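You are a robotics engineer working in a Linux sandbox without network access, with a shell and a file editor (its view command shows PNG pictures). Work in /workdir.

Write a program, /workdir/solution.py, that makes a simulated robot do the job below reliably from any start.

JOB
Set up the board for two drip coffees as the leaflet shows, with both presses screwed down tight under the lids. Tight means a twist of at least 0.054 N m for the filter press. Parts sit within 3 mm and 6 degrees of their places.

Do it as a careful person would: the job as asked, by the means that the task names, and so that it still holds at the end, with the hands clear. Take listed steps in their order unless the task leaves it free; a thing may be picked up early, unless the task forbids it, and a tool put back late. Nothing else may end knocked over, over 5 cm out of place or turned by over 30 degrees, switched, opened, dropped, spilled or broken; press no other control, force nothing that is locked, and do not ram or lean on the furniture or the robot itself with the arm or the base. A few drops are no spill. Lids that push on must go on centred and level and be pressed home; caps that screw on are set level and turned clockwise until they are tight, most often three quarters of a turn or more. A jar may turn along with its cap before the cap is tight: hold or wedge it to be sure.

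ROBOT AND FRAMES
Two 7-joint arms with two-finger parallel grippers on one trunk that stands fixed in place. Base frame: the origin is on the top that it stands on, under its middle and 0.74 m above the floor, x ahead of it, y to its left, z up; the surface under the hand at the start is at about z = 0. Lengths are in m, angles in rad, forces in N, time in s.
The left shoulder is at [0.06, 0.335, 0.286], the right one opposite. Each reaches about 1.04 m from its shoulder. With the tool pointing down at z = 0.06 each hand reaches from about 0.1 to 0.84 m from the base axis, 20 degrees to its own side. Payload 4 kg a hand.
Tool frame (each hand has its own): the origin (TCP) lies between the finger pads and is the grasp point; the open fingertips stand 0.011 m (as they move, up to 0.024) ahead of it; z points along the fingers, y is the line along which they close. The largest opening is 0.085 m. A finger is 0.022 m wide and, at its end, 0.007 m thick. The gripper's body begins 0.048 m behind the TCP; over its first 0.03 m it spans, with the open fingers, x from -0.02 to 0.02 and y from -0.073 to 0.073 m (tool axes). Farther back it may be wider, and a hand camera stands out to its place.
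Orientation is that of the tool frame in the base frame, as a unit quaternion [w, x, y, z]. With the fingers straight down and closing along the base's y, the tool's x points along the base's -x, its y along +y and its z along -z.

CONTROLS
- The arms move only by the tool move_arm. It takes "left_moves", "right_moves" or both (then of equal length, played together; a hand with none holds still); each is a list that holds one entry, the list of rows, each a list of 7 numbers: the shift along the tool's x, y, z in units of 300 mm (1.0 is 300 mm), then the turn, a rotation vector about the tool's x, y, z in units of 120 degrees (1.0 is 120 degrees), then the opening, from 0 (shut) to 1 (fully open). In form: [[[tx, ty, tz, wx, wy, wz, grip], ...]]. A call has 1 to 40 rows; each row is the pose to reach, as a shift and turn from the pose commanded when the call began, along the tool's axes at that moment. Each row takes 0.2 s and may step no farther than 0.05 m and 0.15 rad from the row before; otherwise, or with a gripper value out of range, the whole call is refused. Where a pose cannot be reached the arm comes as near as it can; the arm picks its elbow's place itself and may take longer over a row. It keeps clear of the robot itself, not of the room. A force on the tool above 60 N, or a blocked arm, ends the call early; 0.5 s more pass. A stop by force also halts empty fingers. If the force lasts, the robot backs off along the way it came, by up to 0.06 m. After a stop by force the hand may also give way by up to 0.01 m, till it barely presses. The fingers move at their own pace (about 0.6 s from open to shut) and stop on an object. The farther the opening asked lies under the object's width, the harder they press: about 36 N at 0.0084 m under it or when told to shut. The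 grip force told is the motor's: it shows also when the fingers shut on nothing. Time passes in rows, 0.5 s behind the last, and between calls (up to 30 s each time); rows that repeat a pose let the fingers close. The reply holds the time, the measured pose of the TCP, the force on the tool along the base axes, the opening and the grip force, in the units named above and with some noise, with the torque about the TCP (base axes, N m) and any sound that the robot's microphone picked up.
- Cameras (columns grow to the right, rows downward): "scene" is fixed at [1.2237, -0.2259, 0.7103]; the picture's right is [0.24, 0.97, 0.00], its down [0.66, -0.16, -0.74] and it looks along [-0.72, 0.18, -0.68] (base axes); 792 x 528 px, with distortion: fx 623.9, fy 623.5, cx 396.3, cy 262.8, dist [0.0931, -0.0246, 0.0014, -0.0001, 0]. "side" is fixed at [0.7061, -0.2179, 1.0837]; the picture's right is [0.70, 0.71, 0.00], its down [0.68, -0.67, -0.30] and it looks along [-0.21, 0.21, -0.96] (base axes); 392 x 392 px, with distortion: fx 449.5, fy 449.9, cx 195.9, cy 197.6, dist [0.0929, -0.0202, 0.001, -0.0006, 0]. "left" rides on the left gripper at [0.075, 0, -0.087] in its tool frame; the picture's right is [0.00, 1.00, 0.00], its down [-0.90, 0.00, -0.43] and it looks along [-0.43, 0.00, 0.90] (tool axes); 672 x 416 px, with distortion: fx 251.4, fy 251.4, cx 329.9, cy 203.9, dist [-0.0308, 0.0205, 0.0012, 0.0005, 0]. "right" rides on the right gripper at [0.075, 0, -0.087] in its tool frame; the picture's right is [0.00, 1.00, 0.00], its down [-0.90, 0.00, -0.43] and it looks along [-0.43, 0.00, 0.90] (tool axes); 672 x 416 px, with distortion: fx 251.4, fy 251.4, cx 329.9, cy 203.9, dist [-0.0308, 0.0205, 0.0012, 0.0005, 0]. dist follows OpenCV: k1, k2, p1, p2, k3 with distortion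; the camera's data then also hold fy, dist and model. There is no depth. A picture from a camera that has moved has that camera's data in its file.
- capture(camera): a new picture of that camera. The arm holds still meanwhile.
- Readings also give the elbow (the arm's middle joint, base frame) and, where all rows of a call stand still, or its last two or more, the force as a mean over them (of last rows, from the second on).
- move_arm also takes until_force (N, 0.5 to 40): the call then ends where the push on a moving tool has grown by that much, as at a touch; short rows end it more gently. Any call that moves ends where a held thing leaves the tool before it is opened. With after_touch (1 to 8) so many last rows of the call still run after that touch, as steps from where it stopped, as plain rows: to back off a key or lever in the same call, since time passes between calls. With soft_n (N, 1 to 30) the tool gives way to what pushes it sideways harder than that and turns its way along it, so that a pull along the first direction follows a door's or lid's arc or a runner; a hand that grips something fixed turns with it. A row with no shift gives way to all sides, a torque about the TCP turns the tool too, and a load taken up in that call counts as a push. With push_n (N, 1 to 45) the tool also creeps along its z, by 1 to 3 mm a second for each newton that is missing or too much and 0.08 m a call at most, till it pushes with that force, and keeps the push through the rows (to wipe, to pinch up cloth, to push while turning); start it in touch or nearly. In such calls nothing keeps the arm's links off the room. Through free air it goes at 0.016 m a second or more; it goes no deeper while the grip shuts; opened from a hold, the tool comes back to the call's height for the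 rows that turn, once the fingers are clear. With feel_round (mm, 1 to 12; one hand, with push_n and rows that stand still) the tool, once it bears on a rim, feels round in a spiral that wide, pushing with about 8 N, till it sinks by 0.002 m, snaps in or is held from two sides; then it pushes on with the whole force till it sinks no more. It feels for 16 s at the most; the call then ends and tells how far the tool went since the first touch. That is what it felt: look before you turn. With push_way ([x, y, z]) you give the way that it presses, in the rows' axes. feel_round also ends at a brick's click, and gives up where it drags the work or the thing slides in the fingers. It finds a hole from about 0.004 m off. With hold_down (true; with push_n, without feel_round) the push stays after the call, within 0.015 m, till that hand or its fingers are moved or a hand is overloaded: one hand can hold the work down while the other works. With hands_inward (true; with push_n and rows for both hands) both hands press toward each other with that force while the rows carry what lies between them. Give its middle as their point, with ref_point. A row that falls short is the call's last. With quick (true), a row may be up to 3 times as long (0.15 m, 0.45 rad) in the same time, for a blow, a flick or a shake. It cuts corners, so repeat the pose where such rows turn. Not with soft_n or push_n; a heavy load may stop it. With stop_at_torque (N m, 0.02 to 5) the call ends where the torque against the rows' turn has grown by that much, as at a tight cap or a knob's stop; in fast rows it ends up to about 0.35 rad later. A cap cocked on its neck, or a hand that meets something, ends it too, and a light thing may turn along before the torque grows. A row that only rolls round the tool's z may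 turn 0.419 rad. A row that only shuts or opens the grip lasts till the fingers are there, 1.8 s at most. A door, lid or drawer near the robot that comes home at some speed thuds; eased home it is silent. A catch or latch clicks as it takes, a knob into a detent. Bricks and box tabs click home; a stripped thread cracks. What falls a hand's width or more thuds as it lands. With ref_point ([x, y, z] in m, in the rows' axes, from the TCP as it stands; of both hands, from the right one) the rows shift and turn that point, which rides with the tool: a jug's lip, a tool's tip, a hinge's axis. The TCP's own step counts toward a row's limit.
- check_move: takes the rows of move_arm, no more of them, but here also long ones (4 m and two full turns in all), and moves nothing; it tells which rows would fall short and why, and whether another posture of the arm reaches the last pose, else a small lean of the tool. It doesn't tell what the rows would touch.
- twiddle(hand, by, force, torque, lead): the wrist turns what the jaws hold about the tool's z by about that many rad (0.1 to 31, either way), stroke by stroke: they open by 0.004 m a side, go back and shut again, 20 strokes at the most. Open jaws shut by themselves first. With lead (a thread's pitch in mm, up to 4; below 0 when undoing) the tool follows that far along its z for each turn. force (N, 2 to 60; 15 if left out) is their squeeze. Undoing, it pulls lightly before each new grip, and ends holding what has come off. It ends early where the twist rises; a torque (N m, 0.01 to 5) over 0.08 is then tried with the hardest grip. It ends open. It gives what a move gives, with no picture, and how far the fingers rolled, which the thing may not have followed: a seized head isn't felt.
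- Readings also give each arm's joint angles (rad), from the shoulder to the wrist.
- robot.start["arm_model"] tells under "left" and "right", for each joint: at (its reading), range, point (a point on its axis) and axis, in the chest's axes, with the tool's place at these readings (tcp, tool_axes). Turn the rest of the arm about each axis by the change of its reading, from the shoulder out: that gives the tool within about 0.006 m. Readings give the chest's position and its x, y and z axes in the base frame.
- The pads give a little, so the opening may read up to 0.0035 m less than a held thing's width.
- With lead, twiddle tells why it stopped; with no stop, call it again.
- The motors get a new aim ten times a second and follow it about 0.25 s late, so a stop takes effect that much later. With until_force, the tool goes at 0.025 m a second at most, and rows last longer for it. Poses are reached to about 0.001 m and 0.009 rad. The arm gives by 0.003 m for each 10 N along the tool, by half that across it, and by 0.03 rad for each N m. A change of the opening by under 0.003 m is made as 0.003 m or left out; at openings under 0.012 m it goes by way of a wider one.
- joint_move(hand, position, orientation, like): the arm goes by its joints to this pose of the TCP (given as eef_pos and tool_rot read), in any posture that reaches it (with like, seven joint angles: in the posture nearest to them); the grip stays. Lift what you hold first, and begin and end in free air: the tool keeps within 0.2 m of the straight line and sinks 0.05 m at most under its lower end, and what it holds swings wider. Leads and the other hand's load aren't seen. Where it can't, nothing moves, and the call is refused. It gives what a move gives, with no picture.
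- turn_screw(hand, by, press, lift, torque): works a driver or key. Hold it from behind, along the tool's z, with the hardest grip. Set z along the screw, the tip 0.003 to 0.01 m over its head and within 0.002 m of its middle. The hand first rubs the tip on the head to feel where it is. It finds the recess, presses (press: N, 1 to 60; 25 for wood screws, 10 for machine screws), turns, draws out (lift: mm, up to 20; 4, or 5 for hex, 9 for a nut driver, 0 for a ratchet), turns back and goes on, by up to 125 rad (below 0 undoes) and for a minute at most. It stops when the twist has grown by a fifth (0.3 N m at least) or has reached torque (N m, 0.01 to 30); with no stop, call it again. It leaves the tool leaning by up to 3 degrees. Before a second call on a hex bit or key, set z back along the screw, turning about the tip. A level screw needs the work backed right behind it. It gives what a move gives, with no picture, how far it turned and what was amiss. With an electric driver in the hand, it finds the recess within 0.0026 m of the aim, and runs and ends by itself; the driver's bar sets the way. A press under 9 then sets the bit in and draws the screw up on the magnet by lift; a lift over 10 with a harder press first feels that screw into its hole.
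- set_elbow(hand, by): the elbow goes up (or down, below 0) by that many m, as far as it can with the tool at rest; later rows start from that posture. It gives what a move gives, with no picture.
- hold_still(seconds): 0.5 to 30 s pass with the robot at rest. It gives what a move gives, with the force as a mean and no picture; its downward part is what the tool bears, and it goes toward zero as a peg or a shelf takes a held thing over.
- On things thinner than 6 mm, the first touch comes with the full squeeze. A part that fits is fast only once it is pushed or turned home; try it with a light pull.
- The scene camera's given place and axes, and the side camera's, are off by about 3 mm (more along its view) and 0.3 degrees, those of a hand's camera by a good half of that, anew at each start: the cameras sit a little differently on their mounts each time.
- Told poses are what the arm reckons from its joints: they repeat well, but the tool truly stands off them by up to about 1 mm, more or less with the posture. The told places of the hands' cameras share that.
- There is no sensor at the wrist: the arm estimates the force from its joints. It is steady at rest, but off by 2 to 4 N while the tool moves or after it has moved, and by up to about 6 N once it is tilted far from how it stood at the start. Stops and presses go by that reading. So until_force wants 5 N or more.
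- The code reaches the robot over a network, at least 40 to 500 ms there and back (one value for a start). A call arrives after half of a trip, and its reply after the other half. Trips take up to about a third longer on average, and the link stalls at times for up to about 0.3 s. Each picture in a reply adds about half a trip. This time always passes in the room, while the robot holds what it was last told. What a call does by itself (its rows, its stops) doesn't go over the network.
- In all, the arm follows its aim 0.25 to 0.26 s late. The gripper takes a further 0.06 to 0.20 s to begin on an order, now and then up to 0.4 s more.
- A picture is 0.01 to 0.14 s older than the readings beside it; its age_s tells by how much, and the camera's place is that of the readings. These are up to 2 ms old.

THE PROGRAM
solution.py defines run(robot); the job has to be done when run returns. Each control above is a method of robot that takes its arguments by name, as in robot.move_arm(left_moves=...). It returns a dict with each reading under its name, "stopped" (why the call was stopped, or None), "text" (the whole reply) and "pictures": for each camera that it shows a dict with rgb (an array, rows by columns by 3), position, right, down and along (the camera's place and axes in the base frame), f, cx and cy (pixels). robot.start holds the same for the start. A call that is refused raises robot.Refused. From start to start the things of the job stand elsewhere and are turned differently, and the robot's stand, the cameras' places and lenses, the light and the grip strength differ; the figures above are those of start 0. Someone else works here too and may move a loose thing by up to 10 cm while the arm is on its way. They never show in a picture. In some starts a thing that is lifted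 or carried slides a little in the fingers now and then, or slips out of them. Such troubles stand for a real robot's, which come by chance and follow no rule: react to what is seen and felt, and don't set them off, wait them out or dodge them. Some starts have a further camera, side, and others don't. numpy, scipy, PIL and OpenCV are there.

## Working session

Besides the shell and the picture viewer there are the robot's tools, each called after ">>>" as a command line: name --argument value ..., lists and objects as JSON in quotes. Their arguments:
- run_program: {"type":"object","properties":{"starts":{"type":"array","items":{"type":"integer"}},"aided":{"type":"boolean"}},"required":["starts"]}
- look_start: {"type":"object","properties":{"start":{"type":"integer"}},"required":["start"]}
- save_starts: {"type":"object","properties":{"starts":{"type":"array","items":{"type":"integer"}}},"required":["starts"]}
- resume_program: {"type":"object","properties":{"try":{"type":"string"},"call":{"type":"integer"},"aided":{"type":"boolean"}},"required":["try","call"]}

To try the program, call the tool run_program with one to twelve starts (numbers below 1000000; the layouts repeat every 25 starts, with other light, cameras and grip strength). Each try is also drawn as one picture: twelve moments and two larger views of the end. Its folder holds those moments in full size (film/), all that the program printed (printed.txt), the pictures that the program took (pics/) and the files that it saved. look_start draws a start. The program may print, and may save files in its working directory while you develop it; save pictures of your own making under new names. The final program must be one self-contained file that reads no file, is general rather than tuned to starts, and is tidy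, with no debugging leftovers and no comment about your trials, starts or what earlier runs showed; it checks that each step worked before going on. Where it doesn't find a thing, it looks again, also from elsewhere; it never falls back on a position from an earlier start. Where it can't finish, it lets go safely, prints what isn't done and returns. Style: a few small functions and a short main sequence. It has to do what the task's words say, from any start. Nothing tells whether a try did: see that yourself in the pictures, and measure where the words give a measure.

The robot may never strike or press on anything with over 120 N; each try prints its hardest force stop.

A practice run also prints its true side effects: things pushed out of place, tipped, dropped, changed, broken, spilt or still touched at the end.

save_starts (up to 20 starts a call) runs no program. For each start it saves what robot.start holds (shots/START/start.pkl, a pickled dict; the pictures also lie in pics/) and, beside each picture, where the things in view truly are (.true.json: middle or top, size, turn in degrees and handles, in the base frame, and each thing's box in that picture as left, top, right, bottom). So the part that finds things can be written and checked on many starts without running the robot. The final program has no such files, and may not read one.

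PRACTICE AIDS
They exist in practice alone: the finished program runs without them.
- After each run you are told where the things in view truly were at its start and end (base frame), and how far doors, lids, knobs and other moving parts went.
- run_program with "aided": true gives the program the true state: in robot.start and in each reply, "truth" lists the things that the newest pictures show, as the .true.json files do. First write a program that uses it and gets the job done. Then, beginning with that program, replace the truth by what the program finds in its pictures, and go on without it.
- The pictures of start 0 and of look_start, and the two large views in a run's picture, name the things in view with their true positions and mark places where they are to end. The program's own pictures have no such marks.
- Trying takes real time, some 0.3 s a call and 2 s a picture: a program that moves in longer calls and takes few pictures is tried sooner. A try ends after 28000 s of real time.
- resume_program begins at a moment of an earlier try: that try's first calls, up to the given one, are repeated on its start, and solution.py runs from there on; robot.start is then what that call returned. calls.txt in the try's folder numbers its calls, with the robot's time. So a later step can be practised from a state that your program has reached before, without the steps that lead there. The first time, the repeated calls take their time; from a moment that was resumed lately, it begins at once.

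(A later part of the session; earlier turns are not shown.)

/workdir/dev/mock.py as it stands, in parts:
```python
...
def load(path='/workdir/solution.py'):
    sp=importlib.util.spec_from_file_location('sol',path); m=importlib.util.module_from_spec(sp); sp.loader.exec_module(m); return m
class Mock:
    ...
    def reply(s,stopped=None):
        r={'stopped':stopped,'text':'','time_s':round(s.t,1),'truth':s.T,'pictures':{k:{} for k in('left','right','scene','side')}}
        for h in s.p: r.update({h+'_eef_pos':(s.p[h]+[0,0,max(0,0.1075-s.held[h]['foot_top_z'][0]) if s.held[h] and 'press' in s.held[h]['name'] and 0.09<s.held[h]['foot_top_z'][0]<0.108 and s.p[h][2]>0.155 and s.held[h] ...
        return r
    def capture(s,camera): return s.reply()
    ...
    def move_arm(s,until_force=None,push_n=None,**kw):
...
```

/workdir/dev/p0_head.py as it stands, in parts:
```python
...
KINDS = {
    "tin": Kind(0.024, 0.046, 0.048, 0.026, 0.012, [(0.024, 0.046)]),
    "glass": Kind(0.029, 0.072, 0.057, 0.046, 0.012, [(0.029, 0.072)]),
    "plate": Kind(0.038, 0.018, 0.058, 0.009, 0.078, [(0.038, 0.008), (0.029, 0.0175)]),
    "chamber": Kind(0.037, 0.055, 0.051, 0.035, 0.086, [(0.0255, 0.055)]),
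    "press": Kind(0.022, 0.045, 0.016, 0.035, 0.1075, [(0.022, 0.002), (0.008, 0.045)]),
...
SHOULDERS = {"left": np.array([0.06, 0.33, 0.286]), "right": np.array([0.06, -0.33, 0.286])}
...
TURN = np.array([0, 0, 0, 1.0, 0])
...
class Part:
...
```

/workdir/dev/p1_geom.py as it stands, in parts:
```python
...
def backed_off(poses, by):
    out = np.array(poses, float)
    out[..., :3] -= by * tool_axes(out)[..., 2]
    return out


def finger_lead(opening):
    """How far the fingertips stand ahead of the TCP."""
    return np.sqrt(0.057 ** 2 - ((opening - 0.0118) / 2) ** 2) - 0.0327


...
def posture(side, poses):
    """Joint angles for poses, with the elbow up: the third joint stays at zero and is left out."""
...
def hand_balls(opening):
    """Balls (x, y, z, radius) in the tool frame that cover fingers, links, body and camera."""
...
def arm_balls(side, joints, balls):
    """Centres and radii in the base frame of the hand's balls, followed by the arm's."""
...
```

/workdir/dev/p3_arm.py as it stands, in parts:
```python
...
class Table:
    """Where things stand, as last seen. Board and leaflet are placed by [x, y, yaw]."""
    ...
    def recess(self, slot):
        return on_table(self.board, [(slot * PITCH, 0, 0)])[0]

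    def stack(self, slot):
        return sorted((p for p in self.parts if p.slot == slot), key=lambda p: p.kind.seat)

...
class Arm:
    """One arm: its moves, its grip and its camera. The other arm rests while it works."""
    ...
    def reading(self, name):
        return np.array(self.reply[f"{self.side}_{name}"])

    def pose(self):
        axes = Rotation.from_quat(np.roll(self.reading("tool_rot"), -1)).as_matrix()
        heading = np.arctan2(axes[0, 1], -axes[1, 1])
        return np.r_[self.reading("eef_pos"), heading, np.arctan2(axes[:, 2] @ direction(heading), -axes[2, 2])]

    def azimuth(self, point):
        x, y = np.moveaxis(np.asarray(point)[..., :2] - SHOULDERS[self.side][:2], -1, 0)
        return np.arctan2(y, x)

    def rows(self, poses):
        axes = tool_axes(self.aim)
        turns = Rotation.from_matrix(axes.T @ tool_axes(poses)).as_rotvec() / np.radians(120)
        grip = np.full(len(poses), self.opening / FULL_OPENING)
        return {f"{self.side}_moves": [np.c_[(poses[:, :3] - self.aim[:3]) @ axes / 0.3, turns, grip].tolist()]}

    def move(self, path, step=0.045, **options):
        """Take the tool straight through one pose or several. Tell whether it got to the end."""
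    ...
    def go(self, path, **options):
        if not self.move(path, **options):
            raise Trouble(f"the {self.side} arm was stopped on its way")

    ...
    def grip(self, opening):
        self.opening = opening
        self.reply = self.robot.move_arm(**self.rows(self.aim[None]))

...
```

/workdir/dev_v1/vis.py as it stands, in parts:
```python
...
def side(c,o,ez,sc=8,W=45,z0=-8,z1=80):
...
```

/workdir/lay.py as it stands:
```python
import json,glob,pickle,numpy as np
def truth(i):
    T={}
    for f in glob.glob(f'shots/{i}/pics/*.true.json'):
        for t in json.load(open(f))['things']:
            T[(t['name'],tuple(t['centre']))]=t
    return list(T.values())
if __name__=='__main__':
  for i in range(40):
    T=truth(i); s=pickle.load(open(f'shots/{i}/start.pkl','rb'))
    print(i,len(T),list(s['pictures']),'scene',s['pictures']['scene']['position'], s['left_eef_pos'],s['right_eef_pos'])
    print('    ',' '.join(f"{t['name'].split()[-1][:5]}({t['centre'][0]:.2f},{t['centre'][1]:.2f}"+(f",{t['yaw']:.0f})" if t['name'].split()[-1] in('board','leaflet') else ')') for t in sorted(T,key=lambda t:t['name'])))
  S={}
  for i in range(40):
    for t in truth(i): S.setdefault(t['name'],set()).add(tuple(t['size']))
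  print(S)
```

```bash
cd /workdir && cat > dev/feas.py <<'EOF'
import sys,numpy as np
sys.path.insert(0,'/workdir/dev'); sys.path.insert(0,'/workdir')
from mock import load
from lay import truth
S=load()
class R: start={}
for i in range(25):
    T=truth(i); g=lambda n:[t for t in T if t['name'].endswith(n)]
    pl=lambda t:np.array([*t['centre'][:2],np.radians(t['yaw'])])
    parts=[S.Part(t['name'].split()[-1],np.array([*t['centre'][:2],0.])) for t in T if t['name'].split()[-1] in S.KINDS]
    tb=S.Table(pl(g('leaflet')[0]),pl(g('board')[0]),[np.zeros(3),*S.SHOULDERS.values()]+[p.foot for p in parts])
    tb.parts=[p for p in parts if p.name=='lid']+[[p for p in parts if p.name=='press'][0]]
    for n,s in S.STEPS:
        if n!='lid': tb.parts.append(S.Part(n,tb.recess(s)+[0,0,S.KINDS[n].seat],slot=s))
    L,Rr=S.Arm(R,'left',tb),S.Arm(R,'right',tb); L.other,Rr.other=Rr,L
    spans={a:[np.hypot(*(tb.recess(s)-S.SHOULDERS[a.side])[:2]) for s in(-1,1)] for a in(L,Rr)}
    main=min(spans,key=lambda a:abs(np.array(spans[a])-0.47).max())
    out=[]
    for slot in(-1,1):
        c=tb.recess(slot)
        for holder in(main.other,main):
            scr=holder.other
            holder.rest_pose=None
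            sp=np.r_[c[:2],S.RIM_GRIP,scr.azimuth(c),0]
            if scr.room(S.posture(scr.side,np.array([sp,sp+S.UP*0.09])),S.hand_balls(0.03),c).min()<0.004: out.append('   --scr--      '); continue
            res=[]
            for tilt in (90,80):
                scr.rest_pose=None
                hs=np.radians(np.arange(-180,180,5.))
                goal=S.backed_off(np.stack(np.broadcast_arrays(*c[:2],0.11,hs,np.radians(tilt)),-1),0.013)
                ways=np.stack([S.backed_off(goal,0.07)+S.UP*0.12,S.backed_off(goal,0.07),S.backed_off(goal,0.035),goal],1)
                J=S.posture(holder.side,ways.reshape(-1,5))
                room=holder.room(J,S.hand_balls(0.075),c).reshape(len(ways),-1).min(1)
                # arm-to-arm
                Js=S.posture(scr.side,sp[None]); (cs,),rs=S.arm_balls(scr.side,Js,S.hand_balls(0.03))
                ch,rh=S.arm_balls(holder.side,S.posture(holder.side,goal),S.hand_balls(0.051))
                d=(np.linalg.norm(ch[:,-11:,None]-cs[None,None,-11:],axis=-1)-rh[-11:,None]-rs[-11:]).min((1,2))
                ok=(room>0.015)&(d>0.03)
                res.append(f'{ok.sum():2d}/{room.max()*1000:3.0f}')
            out.append(holder.side[0]+' '+' '.join(res))
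    print(f'{i:2d}',main.side[0],' | '.join(out))
EOF
python3 dev/feas.py
```

```text
 0 r l  0/-19  0/  0 | r  0/-1000  0/-1000 | l  0/-23  2/ 24 | r  3/ 27  3/ 36
 1 r l  0/-11  1/ 26 | r  0/-1000  0/-1000 | l  0/  7  3/ 27 |    --scr--      
 2 l r  0/  7  1/ 23 | l  4/ 28  4/ 40 | r  0/-15  0/  8 | l  0/-1000  0/-1000
 3 l r  4/ 27  8/ 40 |    --scr--       | r  0/  3  6/ 40 | l  0/-1000  0/-1000
 4 r l  0/ 15  8/ 40 | r  2/ 27  2/ 36 | l  0/-21  3/ 21 | r  0/-1000  0/-1000
 5 r l  0/-30  0/  2 | r  0/-1000  0/-1000 | l  0/-16  0/ 14 | r  6/ 31  5/ 40
 6 r l  0/ -5  3/ 28 | r  3/ 27  2/ 26 | l  0/ -6  0/  9 | r  0/-1000  0/-1000
 7 l r  0/-37  1/ 18 | l  1/ 27  1/ 40 | r  0/-55  0/-41 | l  0/-1000  0/-1000
 8 l r  4/ 31 10/ 40 |    --scr--       | r  9/ 31 12/ 40 | l  0/-1000  0/-1000
 9 r l  0/-1000  0/-1000 | r  0/-34  0/ 10 | l  0/-1000  0/-1000 | r  0/-1000  0/-1000
10 r l  1/ 29  6/ 38 | r  1/ 29  2/ 40 | l  0/  2  2/ 21 |    --scr--      
11 r l  0/-15  4/ 30 | r  0/-1000  0/-1000 | l  1/ 15  8/ 40 | r  2/ 27  1/ 21
12 l r  0/  2  1/ 15 | l  5/ 29  4/ 39 | r  0/-21  0/-13 | l  0/-1000  0/-1000
13 l r  0/  2  0/ 14 |    --scr--       | r  0/  6  4/ 32 | l  2/ 27  2/ 40
14 r l  9/ 31  9/ 40 |    --scr--       | l  7/ 33 14/ 40 | r  5/ 33  5/ 40
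15 r l  0/-1000  0/-1000 | r  1/ 26  3/ 40 | l  0/-1000  0/-1000 |    --scr--      
16 r l  0/-18  1/ 19 | r  0/-1000  0/-1000 | l  0/  9  2/ 21 |    --scr--      
17 l r  0/-1000  0/-1000 | l  0/-1000  0/-1000 | r  0/-1000  0/-1000 | l  0/  8  0/ -1
18 r l  0/-1000  0/-1000 | r  0/-43  0/-43 | l  0/-1000  0/-1000 | r  0/-1000  0/-1000
19 l r  0/ 12  3/ 31 | l  3/ 27  3/ 38 | r  0/ -9  1/ 25 | l  0/-1000  0/-1000
20 l r  2/ 27  6/ 38 | l  1/ 31  0/-1000 | r  0/ 15  4/ 34 |    --scr--      
21 r l  0/-1000  0/-1000 | r  0/-1000  0/-1000 | l  0/-1000  0/-1000 |    --scr--      
22 r l  8/ 31 14/ 40 | r  1/ 23  0/ 23 | l  9/ 27 16/ 40 | r  0/-1000  0/-1000
23 r l  0/-19  0/  4 | r  0/-1000  0/-1000 | l  0/-20  1/ 20 | r  5/ 29  4/ 40
24 r l  8/ 31  7/ 40 |    --scr--       | l  0/  9  8/ 40 | r  0/-1000  0/-1000
```

```bash
cd /workdir && grep -n "stroke\|press\|TROUBLE" runs/022_start1/printed.txt | cut -c1-170 | head -40; sed -n 225,262p runs/022_start1/calls.txt | cut -c1-150; python3 dev/lg.py 022_start1 296 325 | cut -c1-230
```

```text
17:lowered press [0.4 0.1 0.2] [-0.9  0.5  0.2]
18:press -1 True [ 0.4 -0.2]
19:stroke [212.    2.  210.    5.4] [-0.1 -0.5 -0.8] [1.6 0.8 0. ] [-0.2  0.5  9. ] [-0.9  1.3 -0.5] 0.1657 [ 0.4 -0.2]
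20:stroke [212.    2.  420.    2.4] [-0.3  0.  -0.8] [1.5 0.8 0. ] [-1.4  0.7  8.4] [-0.8  0.3 -0.9] 0.1653 [ 0.4 -1.2]
21:stroke [212.    1.  631.    1.4] [ 0.   0.3 -0.8] [1.5 1.  0. ] [-0.4  0.7  8.2] [-0.5  0.  -1.3] 0.1655 [ 0.4 -2.2]
22:stroke [212.    1.  842.    1.4] [-0.3  0.2 -0.8] [1.3 1.1 0. ] [-0.6  1.7  8.3] [-1.2 -0.1 -0.1] 0.1656 [ 0.4 -3.2]
23:stroke [2.120e+02 0.000e+00 1.054e+03 4.000e-01] [ 0.   0.2 -0.8] [1.3 1.2 0. ] [-1.6  1.7  9.7] [-1.   0.6 -1.3] 0.166 [ 0.4 -4.2]
24:stroke [2.120e+02 1.000e+00 1.265e+03 1.400e+00] [ 0.2  0.5 -0.8] [1.4 1.4 0. ] [-0.5  2.   9.7] [-0.8  0.9 -1.7] 0.1661 [ 1.4 -6.2]
25:stroke [ 123.5   -3.  1391.4   -3.6] [-1.2  0.3 -0.8] [0.8 1.6 0. ] [-0.7  2.1 10.5] [-0.1  1.6 -0.1] 0.1668 [ 6.4 -4.2]
26:stroke [8.6e+00 0.0e+00 1.4e+03 4.0e-01] [-0.1  0.1 -0.8] [0.8 1.6 0. ] [-0.3  0.7  9.2] [ 0.7  0.4 -1.9] 0.1671 [ 5.4 -5.2]
27:stroke [8.6000e+00 0.0000e+00 1.4086e+03 4.0000e-01] [-0.3  0.3 -0.8] [0.6 1.8 0. ] [-2.   1.5  7.6] [-1.5  0.3 -2. ] 0.1669 [ 5.4 -6.2]
28:stroke [8.6000e+00 0.0000e+00 1.4172e+03 4.0000e-01] [ 0.3 -0.3 -0.8] [0.8 1.6 0. ] [-0.2  2.6  9.5] [ 0.2  1.7 -0.9] 0.1671 [ 5.4 -6.2]
29:stroke [8.6000e+00 0.0000e+00 1.4258e+03 4.0000e-01] [-0.2 -0.3 -0.8] [0.7 1.5 0. ] [-0.6  1.   7.6] [ 0.3  0.6 -1.7] 0.1668 [ 5.4 -7.2]
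30:stroke [8.6000e+00 1.0000e+00 1.4334e+03 1.4000e+00] [-0.2  0.1 -0.8] [0.6 1.5 0. ] [-0.1  2.9  8.5] [-0.2  1.8 -1.1] 0.1667 [ 5.4 -7.2]
31:stroke [8.600e+00 1.000e+00 1.441e+03 4.000e-01] [ 0.2  0.  -0.8] [0.7 1.5 0. ] [-1.1  1.6  8.4] [-0.2  0.4 -1.6] 0.1666 [ 4.4 -8.2]
32:stroke [8.6000e+00 0.0000e+00 1.4496e+03 4.0000e-01] [ 0.3 -0.2 -0.8] [0.8 1.4 0. ] [-1.5  2.   9. ] [-0.7  0.5 -0.8] 0.1667 [ 4.4 -9.2]
33:stroke [8.6000e+00 1.0000e+00 1.4572e+03 1.4000e+00] [-0.3 -0.4 -0.8] [0.7 1.2 0. ] [-0.2  1.2  8. ] [-0.1  0.3 -1.7] 0.1664 [ 3.4 -9.2]
34:stroke [ 8.6000e+00  0.0000e+00  1.4658e+03 -6.0000e-01] [ 0.1  0.  -0.8] [0.7 1.2 0. ] [-1.4  1.4  7.4] [-0.8  0.3 -2.4] 0.1661 [ 2.4 -9.2]
35:stroke [ 8.6000e+00  0.0000e+00  1.4744e+03 -6.0000e-01] [-0.7 -0.3 -0.8] [0.4 1.1 0. ] [-1.2  1.6  8.1] [-0.7  0.7 -1.4] 0.1659 [  2.4 -10.2]
36:TROUBLE press -1 a chamber is out of sight
38:TROUBLE press -1 the grip missed a press
39:TROUBLE press -1 the grip missed a press
40:TROUBLE press -1 the grip missed a press
225 339.6 s move_arm
226 341.3 s move_arm
227 341.7 s capture
228 346.4 s move_arm
229 347.8 s move_arm
230 349.6 s move_arm
231 349.9 s capture
232 353.1 s joint_move
233 354.2 s move_arm
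234 354.5 s check_move
235 355.6 s move_arm
236 356.0 s capture
237 357.3 s move_arm
238 361.2 s move_arm
239 361.5 s capture
240 363.6 s move_arm
241 364.0 s capture
242 366.0 s move_arm
243 366.4 s capture
244 368.4 s move_arm
245 372.3 s joint_move
246 375.5 s joint_move
247 376.6 s move_arm
248 377.0 s check_move
249 377.3 s capture
250 379.3 s move_arm
251 379.7 s capture
252 383.5 s move_arm
253 385.0 s move_arm
254 386.9 s move_arm
255 387.9 s move_arm
256 391.4 s joint_move
257 392.6 s move_arm
258 393.0 s check_move
259 394.1 s move_arm
260 394.4 s capture
261 395.6 s move_arm
262 399.4 s move_arm
296     capture look seat <module> 
297 450.5 seat r [ 0.4268 -0.0966  0.2566] h32.4 t-0.0 r0.1 F [-0.8, 0.2, -1.6] w 0.0159 20.2 q 0.005  
298 451.9 lower seat r [ 0.427  -0.0974  0.2118] h32.4 t0.1 r0.1 F [-1.0, 0.1, 0.0] w 0.0159 19.6 q 0.002  
299     capture look lower seat glass:[0.427, -0.097, 0.048],160.0,0 plate:[0.428, -0.098, 0.087],-23.0,0 chamber:[0.427, -0.097, 0.114],-11.0,0 press:[0.427, -0.098, 0.175],52.0,1
300 460.2 lower seat r [ 0.4274 -0.0969  0.167 ] h32.4 t0.1 r0.1 F [-0.9, 0.5, 0.2] w 0.0159 20.1 q -0.002 {'until_force': 6} STOP
301 461.6 grip release <module> r [ 0.4263 -0.0964  0.1669] h32.4 t0.1 r0.1 F [-0.8, 0.8, -1.0] w 0.0375 0.0 q -0.002  
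302 463.6 release r [ 0.4267 -0.097   0.2572] h32.4 t0.2 r0.2 F [-0.7, 0.7, -1.6] w 0.0375 0.1 q -0.007  
303     capture look <module> _run_code glass:[0.427, -0.097, 0.048],160.0,0 plate:[0.428, -0.097, 0.087],-23.0,0 chamber:[0.427, -0.097, 0.114],-11.0,0 press:[0.427, -0.097, 0.13],51.0,0
304 465.5 grip take_knob screw_down r [ 0.4266 -0.0971  0.2567] h32.4 t0.1 r0.1 F [-0.7, 0.7, -1.6] w 0.03 0.2 q -0.007  
305     joint_move swing follow travel take_knob scre glass:[0.427, -0.097, 0.048],160.0,0 plate:[0.428, -0.097, 0.087],-23.0,0 chamber:[0.427, -0.097, 0.114],-11.0,0 press:[0.427, -0.097, 0.13],51.0,0
307 473.7 take_knob screw_down r [ 0.4268 -0.0966  0.1676] h135.3 t-0.1 r0.0 F [-0.6, 0.1, -0.3] w 0.0297 0.3 q -0.038 {'until_force': 10} 
308 475.1 grip take_knob screw_down r [ 0.4268 -0.0967  0.1678] h135.7 t-0.1 r0.0 F [-0.2, -0.2, 0.0] w 0.0159 20.0 q -0.042  
309 476.6 screw_down r [ 0.4268 -0.0967  0.1674] h135.7 t-0.2 r0.3 F [-0.5, -0.5, 10.3] w 0.0159 19.5 q -0.042  
310 480.5 screw_down r [ 0.4267 -0.0971  0.1662] h29.8 t0.4 r-0.1 F [0.4, 0.5, 8.0] w 0.0156 20.4 q 0.442  
311 484.3 screw_down r [ 0.4269 -0.0975  0.1657] h-76.2 t-0.2 r-0.1 F [-0.2, 0.5, 9.0] w 0.0156 20.1 q 0.939  
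312 485.8 screw_down r [ 0.4268 -0.0974  0.1661] h-76.2 t-0.1 r0.2 F [-0.9, 1.3, -0.5] w 0.0156 20.4 q 0.937  
313     capture look screw_down <module> glass:[0.427, -0.097, 0.048],159.0,0 plate:[0.427, -0.098, 0.087],-23.0,0 chamber:[0.427, -0.097, 0.114],-13.0,0 press:[0.427, -0.097, 0.13],-157.0,0
314 487.4 screw_down r [ 0.4267 -0.0965  0.1662] h-71.0 t0.1 r0.1 F [-1.1, 1.1, -0.3] w 0.0156 20.0 q 0.913  
315     capture look screw_down <module> glass:[0.427, -0.097, 0.048],159.0,0 plate:[0.427, -0.097, 0.087],-18.0,0 chamber:[0.427, -0.097, 0.114],-8.0,0 press:[0.427, -0.097, 0.13],-152.0,0
316 489.2 grip take_knob screw_down r [ 0.4266 -0.0969  0.1662] h-71.2 t-0.1 r0.1 F [-0.9, 0.8, -1.2] w 0.0297 0.0 q 0.913  
317 490.3 take_knob screw_down r [ 0.427 -0.097  0.186] h-71.2 t-0.1 r-0.1 F [-1.4, -0.1, -1.5] w 0.03 0.0 q 0.932  
318     joint_move swing follow travel take_knob scre glass:[0.427, -0.098, 0.048],159.0,0 plate:[0.426, -0.098, 0.087],-18.0,0 chamber:[0.425, -0.099, 0.114],-8.0,0 press:[0.425, -0.099, 0.13],-153.0,0
320 502.4 take_knob screw_down r [ 0.4267 -0.0972  0.1671] h135.5 t0.1 r-0.0 F [-1.0, 0.4, 0.1] w 0.0297 0.1 q -0.033 {'until_force': 10} 
321 503.6 grip take_knob screw_down r [ 0.4268 -0.0972  0.1674] h135.5 t0.1 r-0.0 F [-0.9, 0.4, 0.2] w 0.0159 20.3 q -0.031  
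322 505.0 screw_down r [ 0.4264 -0.0975  0.1667] h135.5 t0.1 r0.3 F [-2.1, -0.2, 10.6] w 0.0159 19.7 q -0.033  
323 508.8 screw_down r [ 0.4261 -0.0972  0.1658] h29.7 t0.1 r0.0 F [-1.5, 0.5, 8.9] w 0.0159 19.7 q 0.428  
324 512.9 screw_down r [ 0.4267 -0.097   0.1653] h-76.5 t-0.4 r-0.3 F [-1.4, 0.7, 8.4] w 0.0156 20.0 q 0.929  
325 514.2 screw_down r [ 0.4265 -0.0968  0.1656] h-76.5 t0.0 r0.0 F [-0.8, 0.3, -0.9] w 0.0156 19.9 q 0.93  
```

```bash
cd /workdir && for s in 3 5 9 12 17 21; do echo == $s; grep -n "stroke" runs/022_start$s/printed.txt | cut -c1-150 | head -14; done; cat runs/021_start0/printed.txt | cut -c1-200 | head -40
```

```text
== 3
19:stroke [212.    1.  211.    3.4] [ 0.   0.1 -0.8] [ 1.7 -0.9  0. ] [-2.3 -1.6 13. ] [-2.2  0.  -1.3] 0.1664 [ 0.8 -0.1]
20:stroke [2.12e+02 0.00e+00 4.23e+02 4.00e-01] [ 0.   0.  -0.8] [ 1.7 -0.9  0. ] [-0.5 -0.4 14.3] [ 0.3 -0.2  0. ] 0.1669 [ 0.8 -0.1]
21:stroke [212.    1.  634.    1.4] [-0.2 -0.3 -0.8] [ 1.6 -1.1  0. ] [-4.1 -1.3 12.5] [-0.3  0.6 -1. ] 0.1669 [ 0.8 -0.1]
22:stroke [ 2.12e+02  0.00e+00  8.46e+02 -6.00e-01] [ 0.4 -0.1 -0.8] [ 1.8 -1.1  0. ] [ 0.3  1.6 12. ] [-2.3  0.6  0.2] 0.1661 [ 1.8 -1.1]
23:stroke [ 212.    -3.  1061.    -3.6] [ 0.2  0.3 -0.8] [ 1.9 -1.   0. ] [-0.5  3.5 13.2] [ 1.  -0.7  0.3] 0.1668 [-0.2 -2.1]
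24:stroke [ 212.    -2.  1275.    -2.6] [ 0.4  0.  -0.8] [ 2.1 -1.   0. ] [ 0.3  1.3 11.7] [-0.8  0.1  1.1] 0.1664 [-0.2 -3.1]
25:stroke [ 113.5   -6.  1394.4   -6.6] [-0.4  0.8 -0.8] [ 1.9 -0.6  0. ] [-0.5  2.  11.4] [-1.1 -1.5  0.7] 0.1676 [ 2.8 -5.1]
26:stroke [ 8.600e+00  0.000e+00  1.403e+03 -6.000e-01] [-0.1 -0.5 -0.8] [ 1.9 -0.8  0. ] [-1.6  1.9 10.4] [-1.4  1.   0.9] 0.1673 [ 2.8 -6.1]
27:stroke [ 8.6000e+00  0.0000e+00  1.4116e+03 -6.0000e-01] [-0.2  0.7 -0.8] [ 1.8 -0.5  0. ] [-1.2  0.6  8.9] [-0.4  0.9 -1.7] 0.1673 [ 1.8 -6.1]
28:stroke [ 8.6000e+00  0.0000e+00  1.4202e+03 -6.0000e-01] [ 0.   0.  -0.8] [ 1.8 -0.5  0. ] [-1.3  2.2  9.7] [ 0.   0.5 -2.1] 0.167 [ 1.8 -6.1]
29:stroke [ 8.6000e+00  0.0000e+00  1.4288e+03 -6.0000e-01] [ 0.5 -0.3 -0.8] [ 2.  -0.6  0. ] [-1.2  4.1 10.1] [-1.   1.4 -0.9] 0.167 [ 0.8 -6.1]
30:stroke [ 8.6000e+00  0.0000e+00  1.4374e+03 -6.0000e-01] [-0.1  0.3 -0.8] [ 2.  -0.5  0. ] [-0.3  0.3 10.7] [-1.   0.9  1.3] 0.1669 [-0.2 -6.1]
31:stroke [8.600e+00 1.000e+00 1.445e+03 4.000e-01] [ 0.2  0.  -0.8] [ 2.1 -0.5  0. ] [-1.8  2.8 10.4] [-1.   0.7 -0.3] 0.1672 [-0.2 -6.1]
32:stroke [8.6000e+00 0.0000e+00 1.4536e+03 4.0000e-01] [-0.2 -0.2 -0.8] [ 2.  -0.6  0. ] [-0.8  3.1  9.2] [-2.2  1.7 -0.4] 0.1671 [-1.2 -6.1]
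== 5
20:stroke [212.    2.  210.    5.4] [-0.6 -0.2 -0.8] [1.3 1.1 0. ] [ 2.  -0.5 12.4] [1.2 0.  0.8] 0.1661 [ 1.  -0.5]
21:stroke [212.    1.  421.    1.4] [-0.2  0.1 -0.8] [1.2 1.2 0. ] [ 0.2  1.7 10.8] [ 0.9 -0.4 -0.9] 0.1661 [ 1.  -1.5]
22:stroke [ 2.12e+02 -1.00e+00  6.34e+02 -6.00e-01] [-0.2  0.4 -0.8] [1.1 1.4 0. ] [ 0.7  1.6 12.4] [ 1.8 -0.1  1.4] 0.1667 [ 1.  -2.5]
23:stroke [2.12e+02 1.00e+00 8.45e+02 4.00e-01] [ 0.2 -0.7 -0.8] [1.2 1.  0. ] [ 0.3  0.7 12.3] [1.3 0.1 0.7] 0.1667 [ 2.  -3.5]
24:stroke [ 2.120e+02 -1.000e+00  1.058e+03 -6.000e-01] [ 0.1 -0.1 -0.8] [1.2 1.  0. ] [ 0.4  0.8 12.1] [ 1.7 -0.1  0.6] 0.1671 [ 3.  -6.5]
25:stroke [ 212.    -2.  1272.    -2.6] [ 0.2  0.4 -0.8] [1.3 1.2 0. ] [ 0.8  0.7 11. ] [ 0.2 -0.2  1.3] 0.1669 [  5.  -10.5]
== 9
20:stroke [212.    2.  210.    5.4] [ 0.8 -0.2 -0.8] [1.  1.8 0. ] [ 0.4 -0.8 11.6] [ 1.2 -1.9 -0.1] 0.1664 [ 0.9 -1. ]
21:stroke [212.    1.  421.    1.4] [-0.7 -0.1 -0.8] [0.6 1.8 0. ] [ 0.   0.  11.5] [ 0.4 -0.2  1.7] 0.1667 [ 1.9 -1. ]
22:stroke [2.12e+02 0.00e+00 6.33e+02 4.00e-01] [-0.4  1.  -0.8] [0.4 2.3 0. ] [-0.5  2.  13.8] [-0.3  0.9  0.2] 0.1671 [ 3.9 -2. ]
23:stroke [212.   -2.  847.   -1.6] [-0.1 -0.1 -0.8] [0.4 2.2 0. ] [ 0.5  0.5 13.6] [ 1.6 -1.1  1.7] 0.1671 [ 5.9 -4. ]
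24:stroke [ 212.    -3.  1062.    -2.6] [ 0.  -0.2 -0.8] [0.4 2.1 0. ] [-0.9 -0.8 14.8] [0.1 0.  1. ] 0.1677 [ 8.9 -6. ]
28:stroke [ 212.    50.  1224.    49.4] [ 0.6 -0.1 -0.8] [0.9 1.8 0. ] [ 0.  -2.4 11.5] [ 0.1 -1.3  1. ] 0.1669 [ 12.9 -10. ]
== 12
23:stroke [212.    1.  211.    6.4] [-0.3 -0.2 -0.8] [ 1.4 -1.4  0. ] [-0.2  0.5 15. ] [0.2 0.4 2.1] 0.1662 [-1.2  0.1]
24:stroke [212.    3.  420.    3.4] [ 0.1  0.  -0.8] [ 1.4 -1.4  0. ] [ 0.3  1.2 13.7] [-1.   0.6  1.1] 0.1665 [-1.2  0.1]
25:stroke [ 2.12e+02  0.00e+00  6.32e+02 -6.00e-01] [-0.4  0.3 -0.8] [ 1.2 -1.3  0. ] [ 0.1 -0.2 11.6] [-0.4 -0.5  0.8] 0.1658 [-1.2  0.1]
26:stroke [212.    5.  839.    4.4] [ 0.9  0.1 -0.8] [ 1.7 -1.2  0. ] [ 2.9  0.5 13.3] [ 0.3 -0.5  1.6] 0.1661 [-4.2 -0.9]
27:stroke [2.12e+02 1.00e+00 1.05e+03 1.40e+00] [ 1.1 -0.2 -0.8] [ 2.2 -1.3  0. ] [ 0.8 -0.7 14.5] [-0.9  0.2  1.8] 0.1659 [-4.2 -1.9]
28:stroke [2.120e+02 0.000e+00 1.262e+03 4.000e-01] [-0.5 -0.1 -0.8] [ 2.  -1.4  0. ] [ 1.   0.  12.5] [-0.4 -0.3  0.3] 0.1669 [-6.2 -2.9]
29:stroke [1.2650e+02 0.0000e+00 1.3884e+03 4.0000e-01] [ 0.   0.8 -0.8] [ 2. -1.  0.] [ 0.5  0.8 12.9] [ 0.  -0.1  1.5] 0.167 [-3.2 -5.9]
30:stroke [8.600e+00 0.000e+00 1.397e+03 4.000e-01] [-0.8  0.3 -0.8] [ 1.6 -0.8  0. ] [ 1.   1.  13.2] [-0.6 -0.5  1.2] 0.167 [-4.2 -5.9]
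31:stroke [8.6000e+00 0.0000e+00 1.4056e+03 4.0000e-01] [ 0.7 -0.2 -0.8] [ 1.9 -0.9  0. ] [-0.1  2.6 11.4] [-0.2  1.3  1.2] 0.167 [-5.2 -6.9]
32:stroke [8.6000e+00 0.0000e+00 1.4142e+03 4.0000e-01] [-0.1 -0.4 -0.8] [ 1.9 -1.1  0. ] [ 0.   0.5 13.3] [-0.6 -0.8  1.6] 0.1668 [-5.2 -6.9]
33:stroke [8.6000e+00 1.0000e+00 1.4218e+03 1.4000e+00] [-0.6  0.  -0.8] [ 1.6 -1.1  0. ] [ 1.   0.5 13.4] [ 0.6 -0.3  1.9] 0.1668 [-7.2 -6.9]
34:stroke [8.6000e+00 1.0000e+00 1.4294e+03 4.0000e-01] [ 0.2 -0.2 -0.8] [ 1.7 -1.2  0. ] [ 1.1  0.7 12.4] [-1.   0.3  0.4] 0.1669 [-7.2 -6.9]
35:stroke [8.600e+00 0.000e+00 1.438e+03 4.000e-01] [ 0.  -0.1 -0.8] [ 1.7 -1.3  0. ] [-0.1  1.5 12.9] [0.5 0.9 0.5] 0.1667 [-8.2 -5.9]
36:stroke [8.6000e+00 0.0000e+00 1.4466e+03 4.0000e-01] [-0.3  0.7 -0.8] [ 1.5 -0.9  0. ] [ 0.8  0.3 11.5] [-0.7 -0.3  2.2] 0.1662 [-8.2 -5.9]
== 17
20:stroke [212.    1.  211.    4.4] [ 0.1  0.2 -0.8] [ 0.6 -1.8  0. ] [-1.7  0.8 12.9] [-1.2 -1.   0.2] 0.1664 [-0.2  0.2]
21:stroke [2.12e+02 0.00e+00 4.23e+02 4.00e-01] [ 0.   0.  -0.8] [ 0.6 -1.8  0. ] [-0.2 -1.4 11.2] [-0.3  0.2 -1.1] 0.1661 [-0.2  1.2]
22:stroke [212.   -4.  639.   -3.6] [-0.3 -0.5 -0.8] [ 0.4 -2.1  0. ] [-0.3  1.1  9.6] [-2.7  0.5 -0.4] 0.1664 [-0.2  1.2]
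23:stroke [212.   -2.  853.   -2.6] [-0.4  0.  -0.8] [ 0.2 -2.1  0. ] [-0.4 -1.7 11.1] [-0.8 -1.1 -0.3] 0.1661 [-0.2  2.2]
24:stroke [2.120e+02 0.000e+00 1.065e+03 4.000e-01] [-0.6 -0.4 -0.8] [-0.1 -2.3  0. ] [-3.8 -0.7  9.8] [-4.3 -0.4 -1.7] 0.1663 [1.8 3.2]
25:stroke [ 2.120e+02 -1.000e+00  1.278e+03 -6.000e-01] [-0.1 -0.2 -0.8] [-0.1 -2.4  0. ] [-3.6 -0.8 10.3] [-2.8 -1.3 -2.5] 0.1667 [1.8 4.2]
26:stroke [ 110.5    2.  1386.4    1.4] [ 0.7 -0.7 -0.8] [ 0.2 -2.7  0. ] [-1.7 -2.3  9.6] [-0.9 -0.6 -3.1] 0.1674 [0.8 6.2]
27:stroke [8.600e+00 0.000e+00 1.395e+03 4.000e-01] [ 0.5 -0.4 -0.8] [ 0.5 -2.9  0. ] [-2.2 -0.4  7.5] [-0.6 -0.2 -1.1] 0.1675 [1.8 6.2]
28:stroke [8.6000e+00 0.0000e+00 1.4036e+03 4.0000e-01] [ 0.   0.3 -0.8] [ 0.5 -2.8  0. ] [-2.   0.5  8.8] [-0.9  1.4 -2. ] 0.1674 [1.8 6.2]
29:stroke [8.6000e+00 0.0000e+00 1.4122e+03 4.0000e-01] [-0.3 -0.1 -0.8] [ 0.3 -2.8  0. ] [-2.5 -1.5  9.8] [-1.5  0.5 -1. ] 0.1672 [1.8 6.2]
30:stroke [8.6000e+00 0.0000e+00 1.4208e+03 4.0000e-01] [-0.7  0.2 -0.8] [-0.  -2.7  0. ] [-0.8 -0.8  9.2] [-1.2  0.5 -1.3] 0.1672 [1.8 6.2]
31:stroke [8.6000e+00 1.0000e+00 1.4284e+03 1.4000e+00] [-0.1  0.3 -0.8] [-0.1 -2.6  0. ] [-1.7 -0.1  8.7] [-0.8  0.7 -0.4] 0.1673 [2.8 6.2]
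32:stroke [ 8.600e+00  0.000e+00  1.437e+03 -6.000e-01] [-0.3  0.2 -0.8] [-0.2 -2.5  0. ] [-2.8 -1.6  9.1] [-1.8  1.1 -2.3] 0.1672 [2.8 6.2]
33:stroke [8.6000e+00 1.0000e+00 1.4446e+03 4.0000e-01] [ 0.1 -0.5 -0.8] [-0.2 -2.7  0. ] [-1.1 -0.3  8.2] [-0.2 -0.3 -0.9] 0.1669 [2.8 6.2]
== 21
20:stroke [103.1   2.  101.1  29.4] [ 0.   0.2 -0.8] [0.4 2.1 0. ] [0.9 1.8 8.2] [0.4 0.3 0.3] 0.1672 [-1.6 -0.7]
21:stroke [103.1   1.  203.3   1.4] [-0.3 -0.3 -0.8] [0.3 1.9 0. ] [-0.2  2.1  9.1] [-0.5  0.7 -1. ] 0.1675 [-0.6  1.3]
22:stroke [103.1   1.  305.4   1.4] [ 0.2  0.  -0.8] [0.4 1.9 0. ] [0.9 2.  8.1] [ 0.4  0.6 -0.4] 0.1671 [-0.6 -1.7]
23:stroke [103.1   1.  407.5   1.4] [ 0.  -0.6 -0.8] [0.4 1.6 0. ] [-0.3  3.5  7.2] [ 0.2  1.9 -1.3] 0.167 [-0.6 -2.7]
24:stroke [1.031e+02 1.000e+00 5.097e+02 4.000e-01] [ 0.2  0.1 -0.8] [0.5 1.7 0. ] [0.2 2.7 6.7] [-0.2  1.3  0.7] 0.1668 [-0.6 -3.7]
25:stroke [103.1   1.  611.8   1.4] [ 0.1  0.2 -0.8] [0.5 1.8 0. ] [0.6 3.  6.5] [ 0.2  1.5 -0.4] 0.1668 [-0.6 -4.7]
26:stroke [1.031e+02 0.000e+00 7.149e+02 4.000e-01] [-0.3  0.9 -0.8] [0.4 2.2 0. ] [-0.5  2.8  8.3] [-0.3  1.9 -1.1] 0.1676 [-0.6 -5.7]
27:stroke [103.1   2.  816.1   2.4] [ 0.1 -0.1 -0.8] [0.4 2.2 0. ] [-1.1  2.8  8.8] [ 0.   2.3 -0.1] 0.1672 [ 1.4 -7.7]
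28:stroke [103.1   2.  917.2   2.4] [-0.4  0.7 -0.8] [0.2 2.5 0. ] [-2.7  2.4  8.8] [-1.5  2.2 -1.1] 0.1675 [ 4.4 -8.7]
29:stroke [ 1.0310e+02  0.0000e+00  1.0203e+03 -6.0000e-01] [ 0.2 -0.6 -0.8] [0.3 2.2 0. ] [-0.7  1.8  9. ] [-0.8  1.6 -0.5] 0.1679 [  7.4 -10.7]
jm right [0.4636 0.2678 0.     1.374  0.     1.4998 0.    ] [0.421, 0.269, -0.056, 1.372, 0.016, 1.499, -0.014] None 7.8
jm 7.8 cmd [ 0.44 -0.14  0.36] err [ 0.2  0.  -0.1] [ 0.03 -0.11 -0.22] [0.5, -0.6, -0.7] [0.421, 0.269, -0.056, 1.372, 0.016, 1.499, -0.014] 
jm right [0.1275 0.3985 0.     1.9226 0.     0.8204 0.    ] [0.138, 0.396, 0.019, 1.923, -0.01, 0.82, 0.017] None 10.6
jm 10.6 cmd [ 0.45 -0.28  0.15] err [ 0.  -0.4  0.2] [ 0.01 -0.11  0.15] [1.1, 0.8, 0.1] [0.138, 0.396, 0.019, 1.923, -0.01, 0.82, 0.017] 
go 12.8 cmd [0.3  0.02 0.2 ] err [-0.1  0.2 -0.5] [-0.05 -0.15  0.13] [0.2, 0.0, 0.2] [0.75, 0.407, -0.304, 1.737, 0.145, 1.019, -0.136] 
go 15.7 cmd [ 0.45 -0.28  0.15] err [-0.4  0.7 -0.4] [0.23 0.01 0.15] [-0.8, -0.9, 1.1] [0.127, 0.398, 0.005, 1.925, -0.007, 0.819, 0.012] 
go 18.6 cmd [0.3  0.02 0.2 ] err [ 0.4 -0.4  0.2] [ 0.11 -0.2  -0.02] [0.7, -0.1, 0.5] [0.738, 0.405, -0.316, 1.738, 0.147, 1.018, -0.138] 
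go 20.9 cmd [ 0.45 -0.28  0.15] err [ 0.8 -1.3 -0.4] [ 0.11  0.01 -0.08] [-0.5, -0.2, 1.0] [0.117, 0.4, -0.003, 1.92, 0.0, 0.822, 0.005] 
still 23.5 cmd [ 0.45 -0.28  0.15] err [ 0.6 -0.6  0. ] [-0.23 -0.01  0.03] [-0.6, -0.2, -0.1] [0.124, 0.398, -0.002, 1.922, 0.005, 0.82, -0.002] 
go 25.1 cmd [ 0.45   -0.2796  0.15  ] err [0.5 0.2 0.2] [-0.23 -0.01  0.03] [-0.5, -0.2, 0.2] [0.126, 0.4, -0.002, 1.92, 0.005, 0.822, -0.005] 
go 25.9 cmd [ 0.45   -0.2792  0.15  ] err [ 0.5 -0.3  0.1] [-0.23 -0.01  0.03] [-0.5, -0.2, 0.2] [0.126, 0.4, -0.002, 1.92, 0.005, 0.822, -0.003] 
go 26.8 cmd [ 0.45   -0.2788  0.15  ] err [ 0.   0.3 -0.1] [-0.23 -0.01  0.03] [-1.8, 0.2, 0.7] [0.129, 0.398, -0.002, 1.923, 0.005, 0.82, -0.009] 
go 27.6 cmd [ 0.45   -0.2784  0.15  ] err [ 0.  -0.2  0. ] [-0.23 -0.01  0.03] [-1.8, 0.2, 0.7] [0.129, 0.398, -0.002, 1.922, 0.005, 0.82, -0.007] 
go 28.4 cmd [ 0.45   -0.2788  0.15  ] err [ 0.   0.2 -0.1] [-0.23 -0.01  0.03] [-1.8, 0.2, 0.7] [0.129, 0.398, -0.002, 1.922, 0.005, 0.82, -0.007] 
go 29.2 cmd [ 0.45   -0.2792  0.15  ] err [-0.1 -0.2 -0.3] [-0.23 -0.01 -0.08] [-0.4, -0.2, 0.0] [0.126, 0.398, -0.002, 1.923, 0.005, 0.82, -0.005] 
go 29.9 cmd [ 0.45   -0.2796  0.15  ] err [ 0.   0.3 -0.1] [-0.23 -0.01  0.03] [-0.4, -0.2, 0.0] [0.126, 0.398, -0.002, 1.923, 0.005, 0.82, -0.005] 
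go 30.7 cmd [ 0.45 -0.28  0.15] err [ 0.   0.7 -0.2] [-0.23 -0.01  0.03] [-0.4, -0.2, -0.1] [0.126, 0.398, -0.002, 1.923, 0.005, 0.82, -0.005] 
go 31.5 cmd [ 0.45   -0.2796  0.15  ] err [ 0.   0.3 -0.2] [-0.23 -0.01  0.03] [-0.4, -0.2, -0.1] [0.126, 0.398, -0.002, 1.923, 0.005, 0.82, -0.005] 
go 32.3 cmd [ 0.45 -0.28  0.15] err [ 0.   0.7 -0.2] [-0.23 -0.01  0.03] [-0.3, -0.2, -0.1] [0.126, 0.398, -0.002, 1.923, 0.005, 0.82, -0.005] 
go 33.1 cmd [ 0.4504 -0.28    0.15  ] err [ 0.1 -0.7 -0.1] [-0.23 -0.01 -0.08] [-0.1, 0.0, 0.0] [0.122, 0.398, -0.002, 1.922, 0.005, 0.82, -0.002] 
go 33.9 cmd [ 0.4508 -0.28    0.15  ] err [-0.4 -0.6 -0.1] [-0.23 -0.01  0.03] [-0.1, 0.0, 0.0] [0.124, 0.398, -0.002, 1.922, 0.005, 0.82, -0.002] 
go 34.7 cmd [ 0.4512 -0.28    0.15  ] err [ 0.1 -0.1 -0.2] [-0.23 -0.01  0.03] [0.2, 0.1, -0.4] [0.124, 0.401, -0.002, 1.918, 0.005, 0.822, -0.002] 
go 35.6 cmd [ 0.4516 -0.28    0.15  ] err [-0.2 -0.3  0.1] [-0.22 -0.13  0.03] [0.3, 0.3, 0.0] [0.124, 0.4, -0.002, 1.918, 0.005, 0.822, -0.002] 
go 36.4 cmd [ 0.4512 -0.28    0.15  ] err [ 0.2 -0.3  0. ] [-0.23 -0.01  0.03] [0.3, 0.3, 0.0] [0.124, 0.4, -0.002, 1.918, 0.005, 0.822, -0.002] 
go 37.2 cmd [ 0.4508 -0.28    0.15  ] err [ 0.6 -0.3  0.1] [-0.23 -0.01  0.03] [0.3, 0.4, -0.1] [0.124, 0.4, -0.002, 1.918, 0.005, 0.822, -0.002] 
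go 38.0 cmd [ 0.4504 -0.28    0.15  ] err [0. 0. 0.] [-0.22 -0.13  0.03] [-0.9, 0.0, -0.2] [0.124, 0.398, -0.002, 1.922, 0.005, 0.82, -0.003] 
go 38.8 cmd [ 0.45 -0.28  0.15] err [ 0.5 -0.1  0. ] [-0.23 -0.01  0.03] [-0.9, 0.0, -0.2] [0.124, 0.398, -0.002, 1.922, 0.005, 0.82, -0.003] 
go 39.6 cmd [ 0.4504 -0.28    0.15  ] err [ 0.  -0.1 -0.1] [-0.23 -0.01  0.03] [-0.9, 0.0, -0.2] [0.124, 0.398, -0.002, 1.922, 0.005, 0.82, -0.003] 
go 40.4 cmd [ 0.45 -0.28  0.15] err [ 0.4 -0.1 -0.1] [-0.23 -0.01  0.03] [-0.8, 0.1, -0.2] [0.124, 0.398, -0.002, 1.922, 0.005, 0.82, -0.003] 
go 41.8 cmd [ 0.45 -0.28  0.13] err [ 0.   0.  -0.7] [-0.23 -0.01  0.03] [-0.4, -1.2, 0.1] [0.126, 0.435, -0.002, 1.95, 0.005, 0.757, -0.003] 
go 43.2 cmd [ 0.45 -0.28  0.11] err [-0.1 -0.1  0. ] [-0.23 -0.01  0.03] [-1.8, -0.9, 0.5] [0.126, 0.471, -0.002, 1.972, 0.005, 0.696, -0.005] 
go 44.6 cmd [ 0.45 -0.28  0.09] err [-0.3  0.3 -0.2] [-0.23 -0.01  0.03] [-0.4, 0.2, 0.8] [0.126, 0.513, -0.002, 1.993, 0.007, 0.635, -0.005] 
go 46.0 cmd [ 0.45 -0.28  0.11] err [ 0.   0.  -0.1] [-0.23 -0.01 -0.08] [-1.1, -0.2, 0.3] [0.124, 0.471, -0.002, 1.972, 0.007, 0.696, -0.005] 
go 47.3 cmd [ 0.45 -0.28  0.13] err [0.1 0.  0. ] [-0.22 -0.13  0.03] [-0.4, -0.3, 0.1] [0.124, 0.433, -0.003, 1.95, 0.005, 0.757, -0.005] 
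go 48.7 cmd [ 0.45 -0.28  0.11] err [-0.2  0.   0.1] [-0.23 -0.01  0.03] [0.8, -0.3, 0.6] [0.124, 0.473, -0.002, 1.972, 0.007, 0.696, -0.005] 
go 50.2 cmd [ 0.45 -0.28  0.09] err [ 0.1  0.  -0.2] [-0.23 -0.01 -0.08] [-0.2, -0.9, 1.5] [0.126, 0.513, -0.002, 1.993, 0.007, 0.635, -0.005] 
go 51.8 cmd [ 0.45   -0.2805  0.086 ] err [ 0.  -0.3 -0.2] [-0.23 -0.01 -0.08] [-0.4, 0.3, 0.7] [0.122, 0.522, -0.002, 1.997, 0.007, 0.623, -0.003] 
go 53.4 cmd [ 0.45  -0.281  0.082] err [ 0.1  0.1 -0.2] [-0.23 -0.01 -0.08] [-0.4, 0.1, 0.7] [0.122, 0.531, -0.002, 2.0, 0.007, 0.611, -0.003] 
go 54.9 cmd [ 0.45   -0.2805  0.078 ] err [ 0.4 -0.4  0. ] [-0.23 -0.01 -0.08] [0.0, -0.1, 0.9] [0.122, 0.539, -0.002, 2.004, 0.007, 0.599, -0.003] 
go 56.5 cmd [ 0.45  -0.28   0.074] err [0.5 0.4 0.4] [-0.23 -0.01  0.03] [-0.4, 1.2, 0.6] [0.126, 0.546, -0.002, 2.005, 0.007, 0.588, -0.007] 
```

```bash
cd /workdir && cat > dev/x_head.py <<'EOF'
# ---- experiment helpers
np.set_printoptions(precision=4,suppress=True,linewidth=200)
def setup(robot,side):
    a=Arm(robot,side,None); a.aim=a.pose(); a.aim[4]=0; a.opening=float(a.reading('gripper_width')); return a
def near(tr,xy): return {t['name'].split()[-1]:t for t in tr if np.hypot(*(np.array(t['centre'][:2])-xy))<0.02}
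def state(a,xy,tag=''):
    n=near(a.robot.capture(camera=a.side)['truth'],xy)
    print(tag,'z%.4f'%a.pose()[2],'F',a.reading('force'),'T',a.reading('ft_torque'),'w',a.reading('gripper_width'),
          ' '.join(f"{k[:2]}:{((np.array(t['centre'][:2])-xy)*1000).round().astype(int).tolist()},{t['yaw']:.0f}"+(f",t{t['tilt']}" if t['tilt'] else '') for k,t in sorted(n.items(),key=lambda kt:kt[1]['centre'][2])),
          'diff',(n['chamber']['yaw']-n['press']['yaw'])%360 if 'press' in n and 'chamber' in n else None, a.reply['stopped'] or '')
    return n
EOF
cat > dev/x1.py <<'EOF'
def run(robot):
    a=setup(robot,'right'); xy=np.array([0.4270,-0.0972]); az=a.azimuth(xy)
    state(a,xy,'start')
    P=lambda z,h:np.r_[xy,z,az+h,0]
    for opening,F in [(0,10),(0,25),(0.008,10),(0.008,25),(0.012,25)]:
        a.grip(opening); top=0.1525+finger_lead(opening)
        a.go(P(top+0.008,0.8))
        a.move(P(top-0.004,0.8),step=0.001,until_force=5); z=a.pose()[2]
        print('touch',opening,round(z-finger_lead(opening),4))
        a.aim=P(z,0.8)
        a.reply=robot.move_arm(**a.rows(np.array([a.aim]*6)),push_n=F); state(a,xy,f'pressed {opening} {F}')
        a.aim=a.pose(); a.aim[4]=0
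        a.reply=robot.move_arm(**a.rows(np.linspace(a.aim,a.aim-1.6*TURN,13)[1:]),push_n=F); state(a,xy,'  turned')
        a.aim=a.pose(); a.aim[4]=0
        a.go(P(top+0.015,-0.8),step=0.005); state(a,xy,'  lifted')
EOF
cat dev/p0_head.py dev/p1_geom.py dev/p3_arm.py dev/x_head.py dev/x1.py > solution.py; sed -n 300,305p runs/022_start1/calls.txt
```

```text
300 460.2 s move_arm
301 461.6 s move_arm
302 463.6 s move_arm
303 464.0 s capture
304 465.5 s move_arm
305 471.7 s joint_move
```

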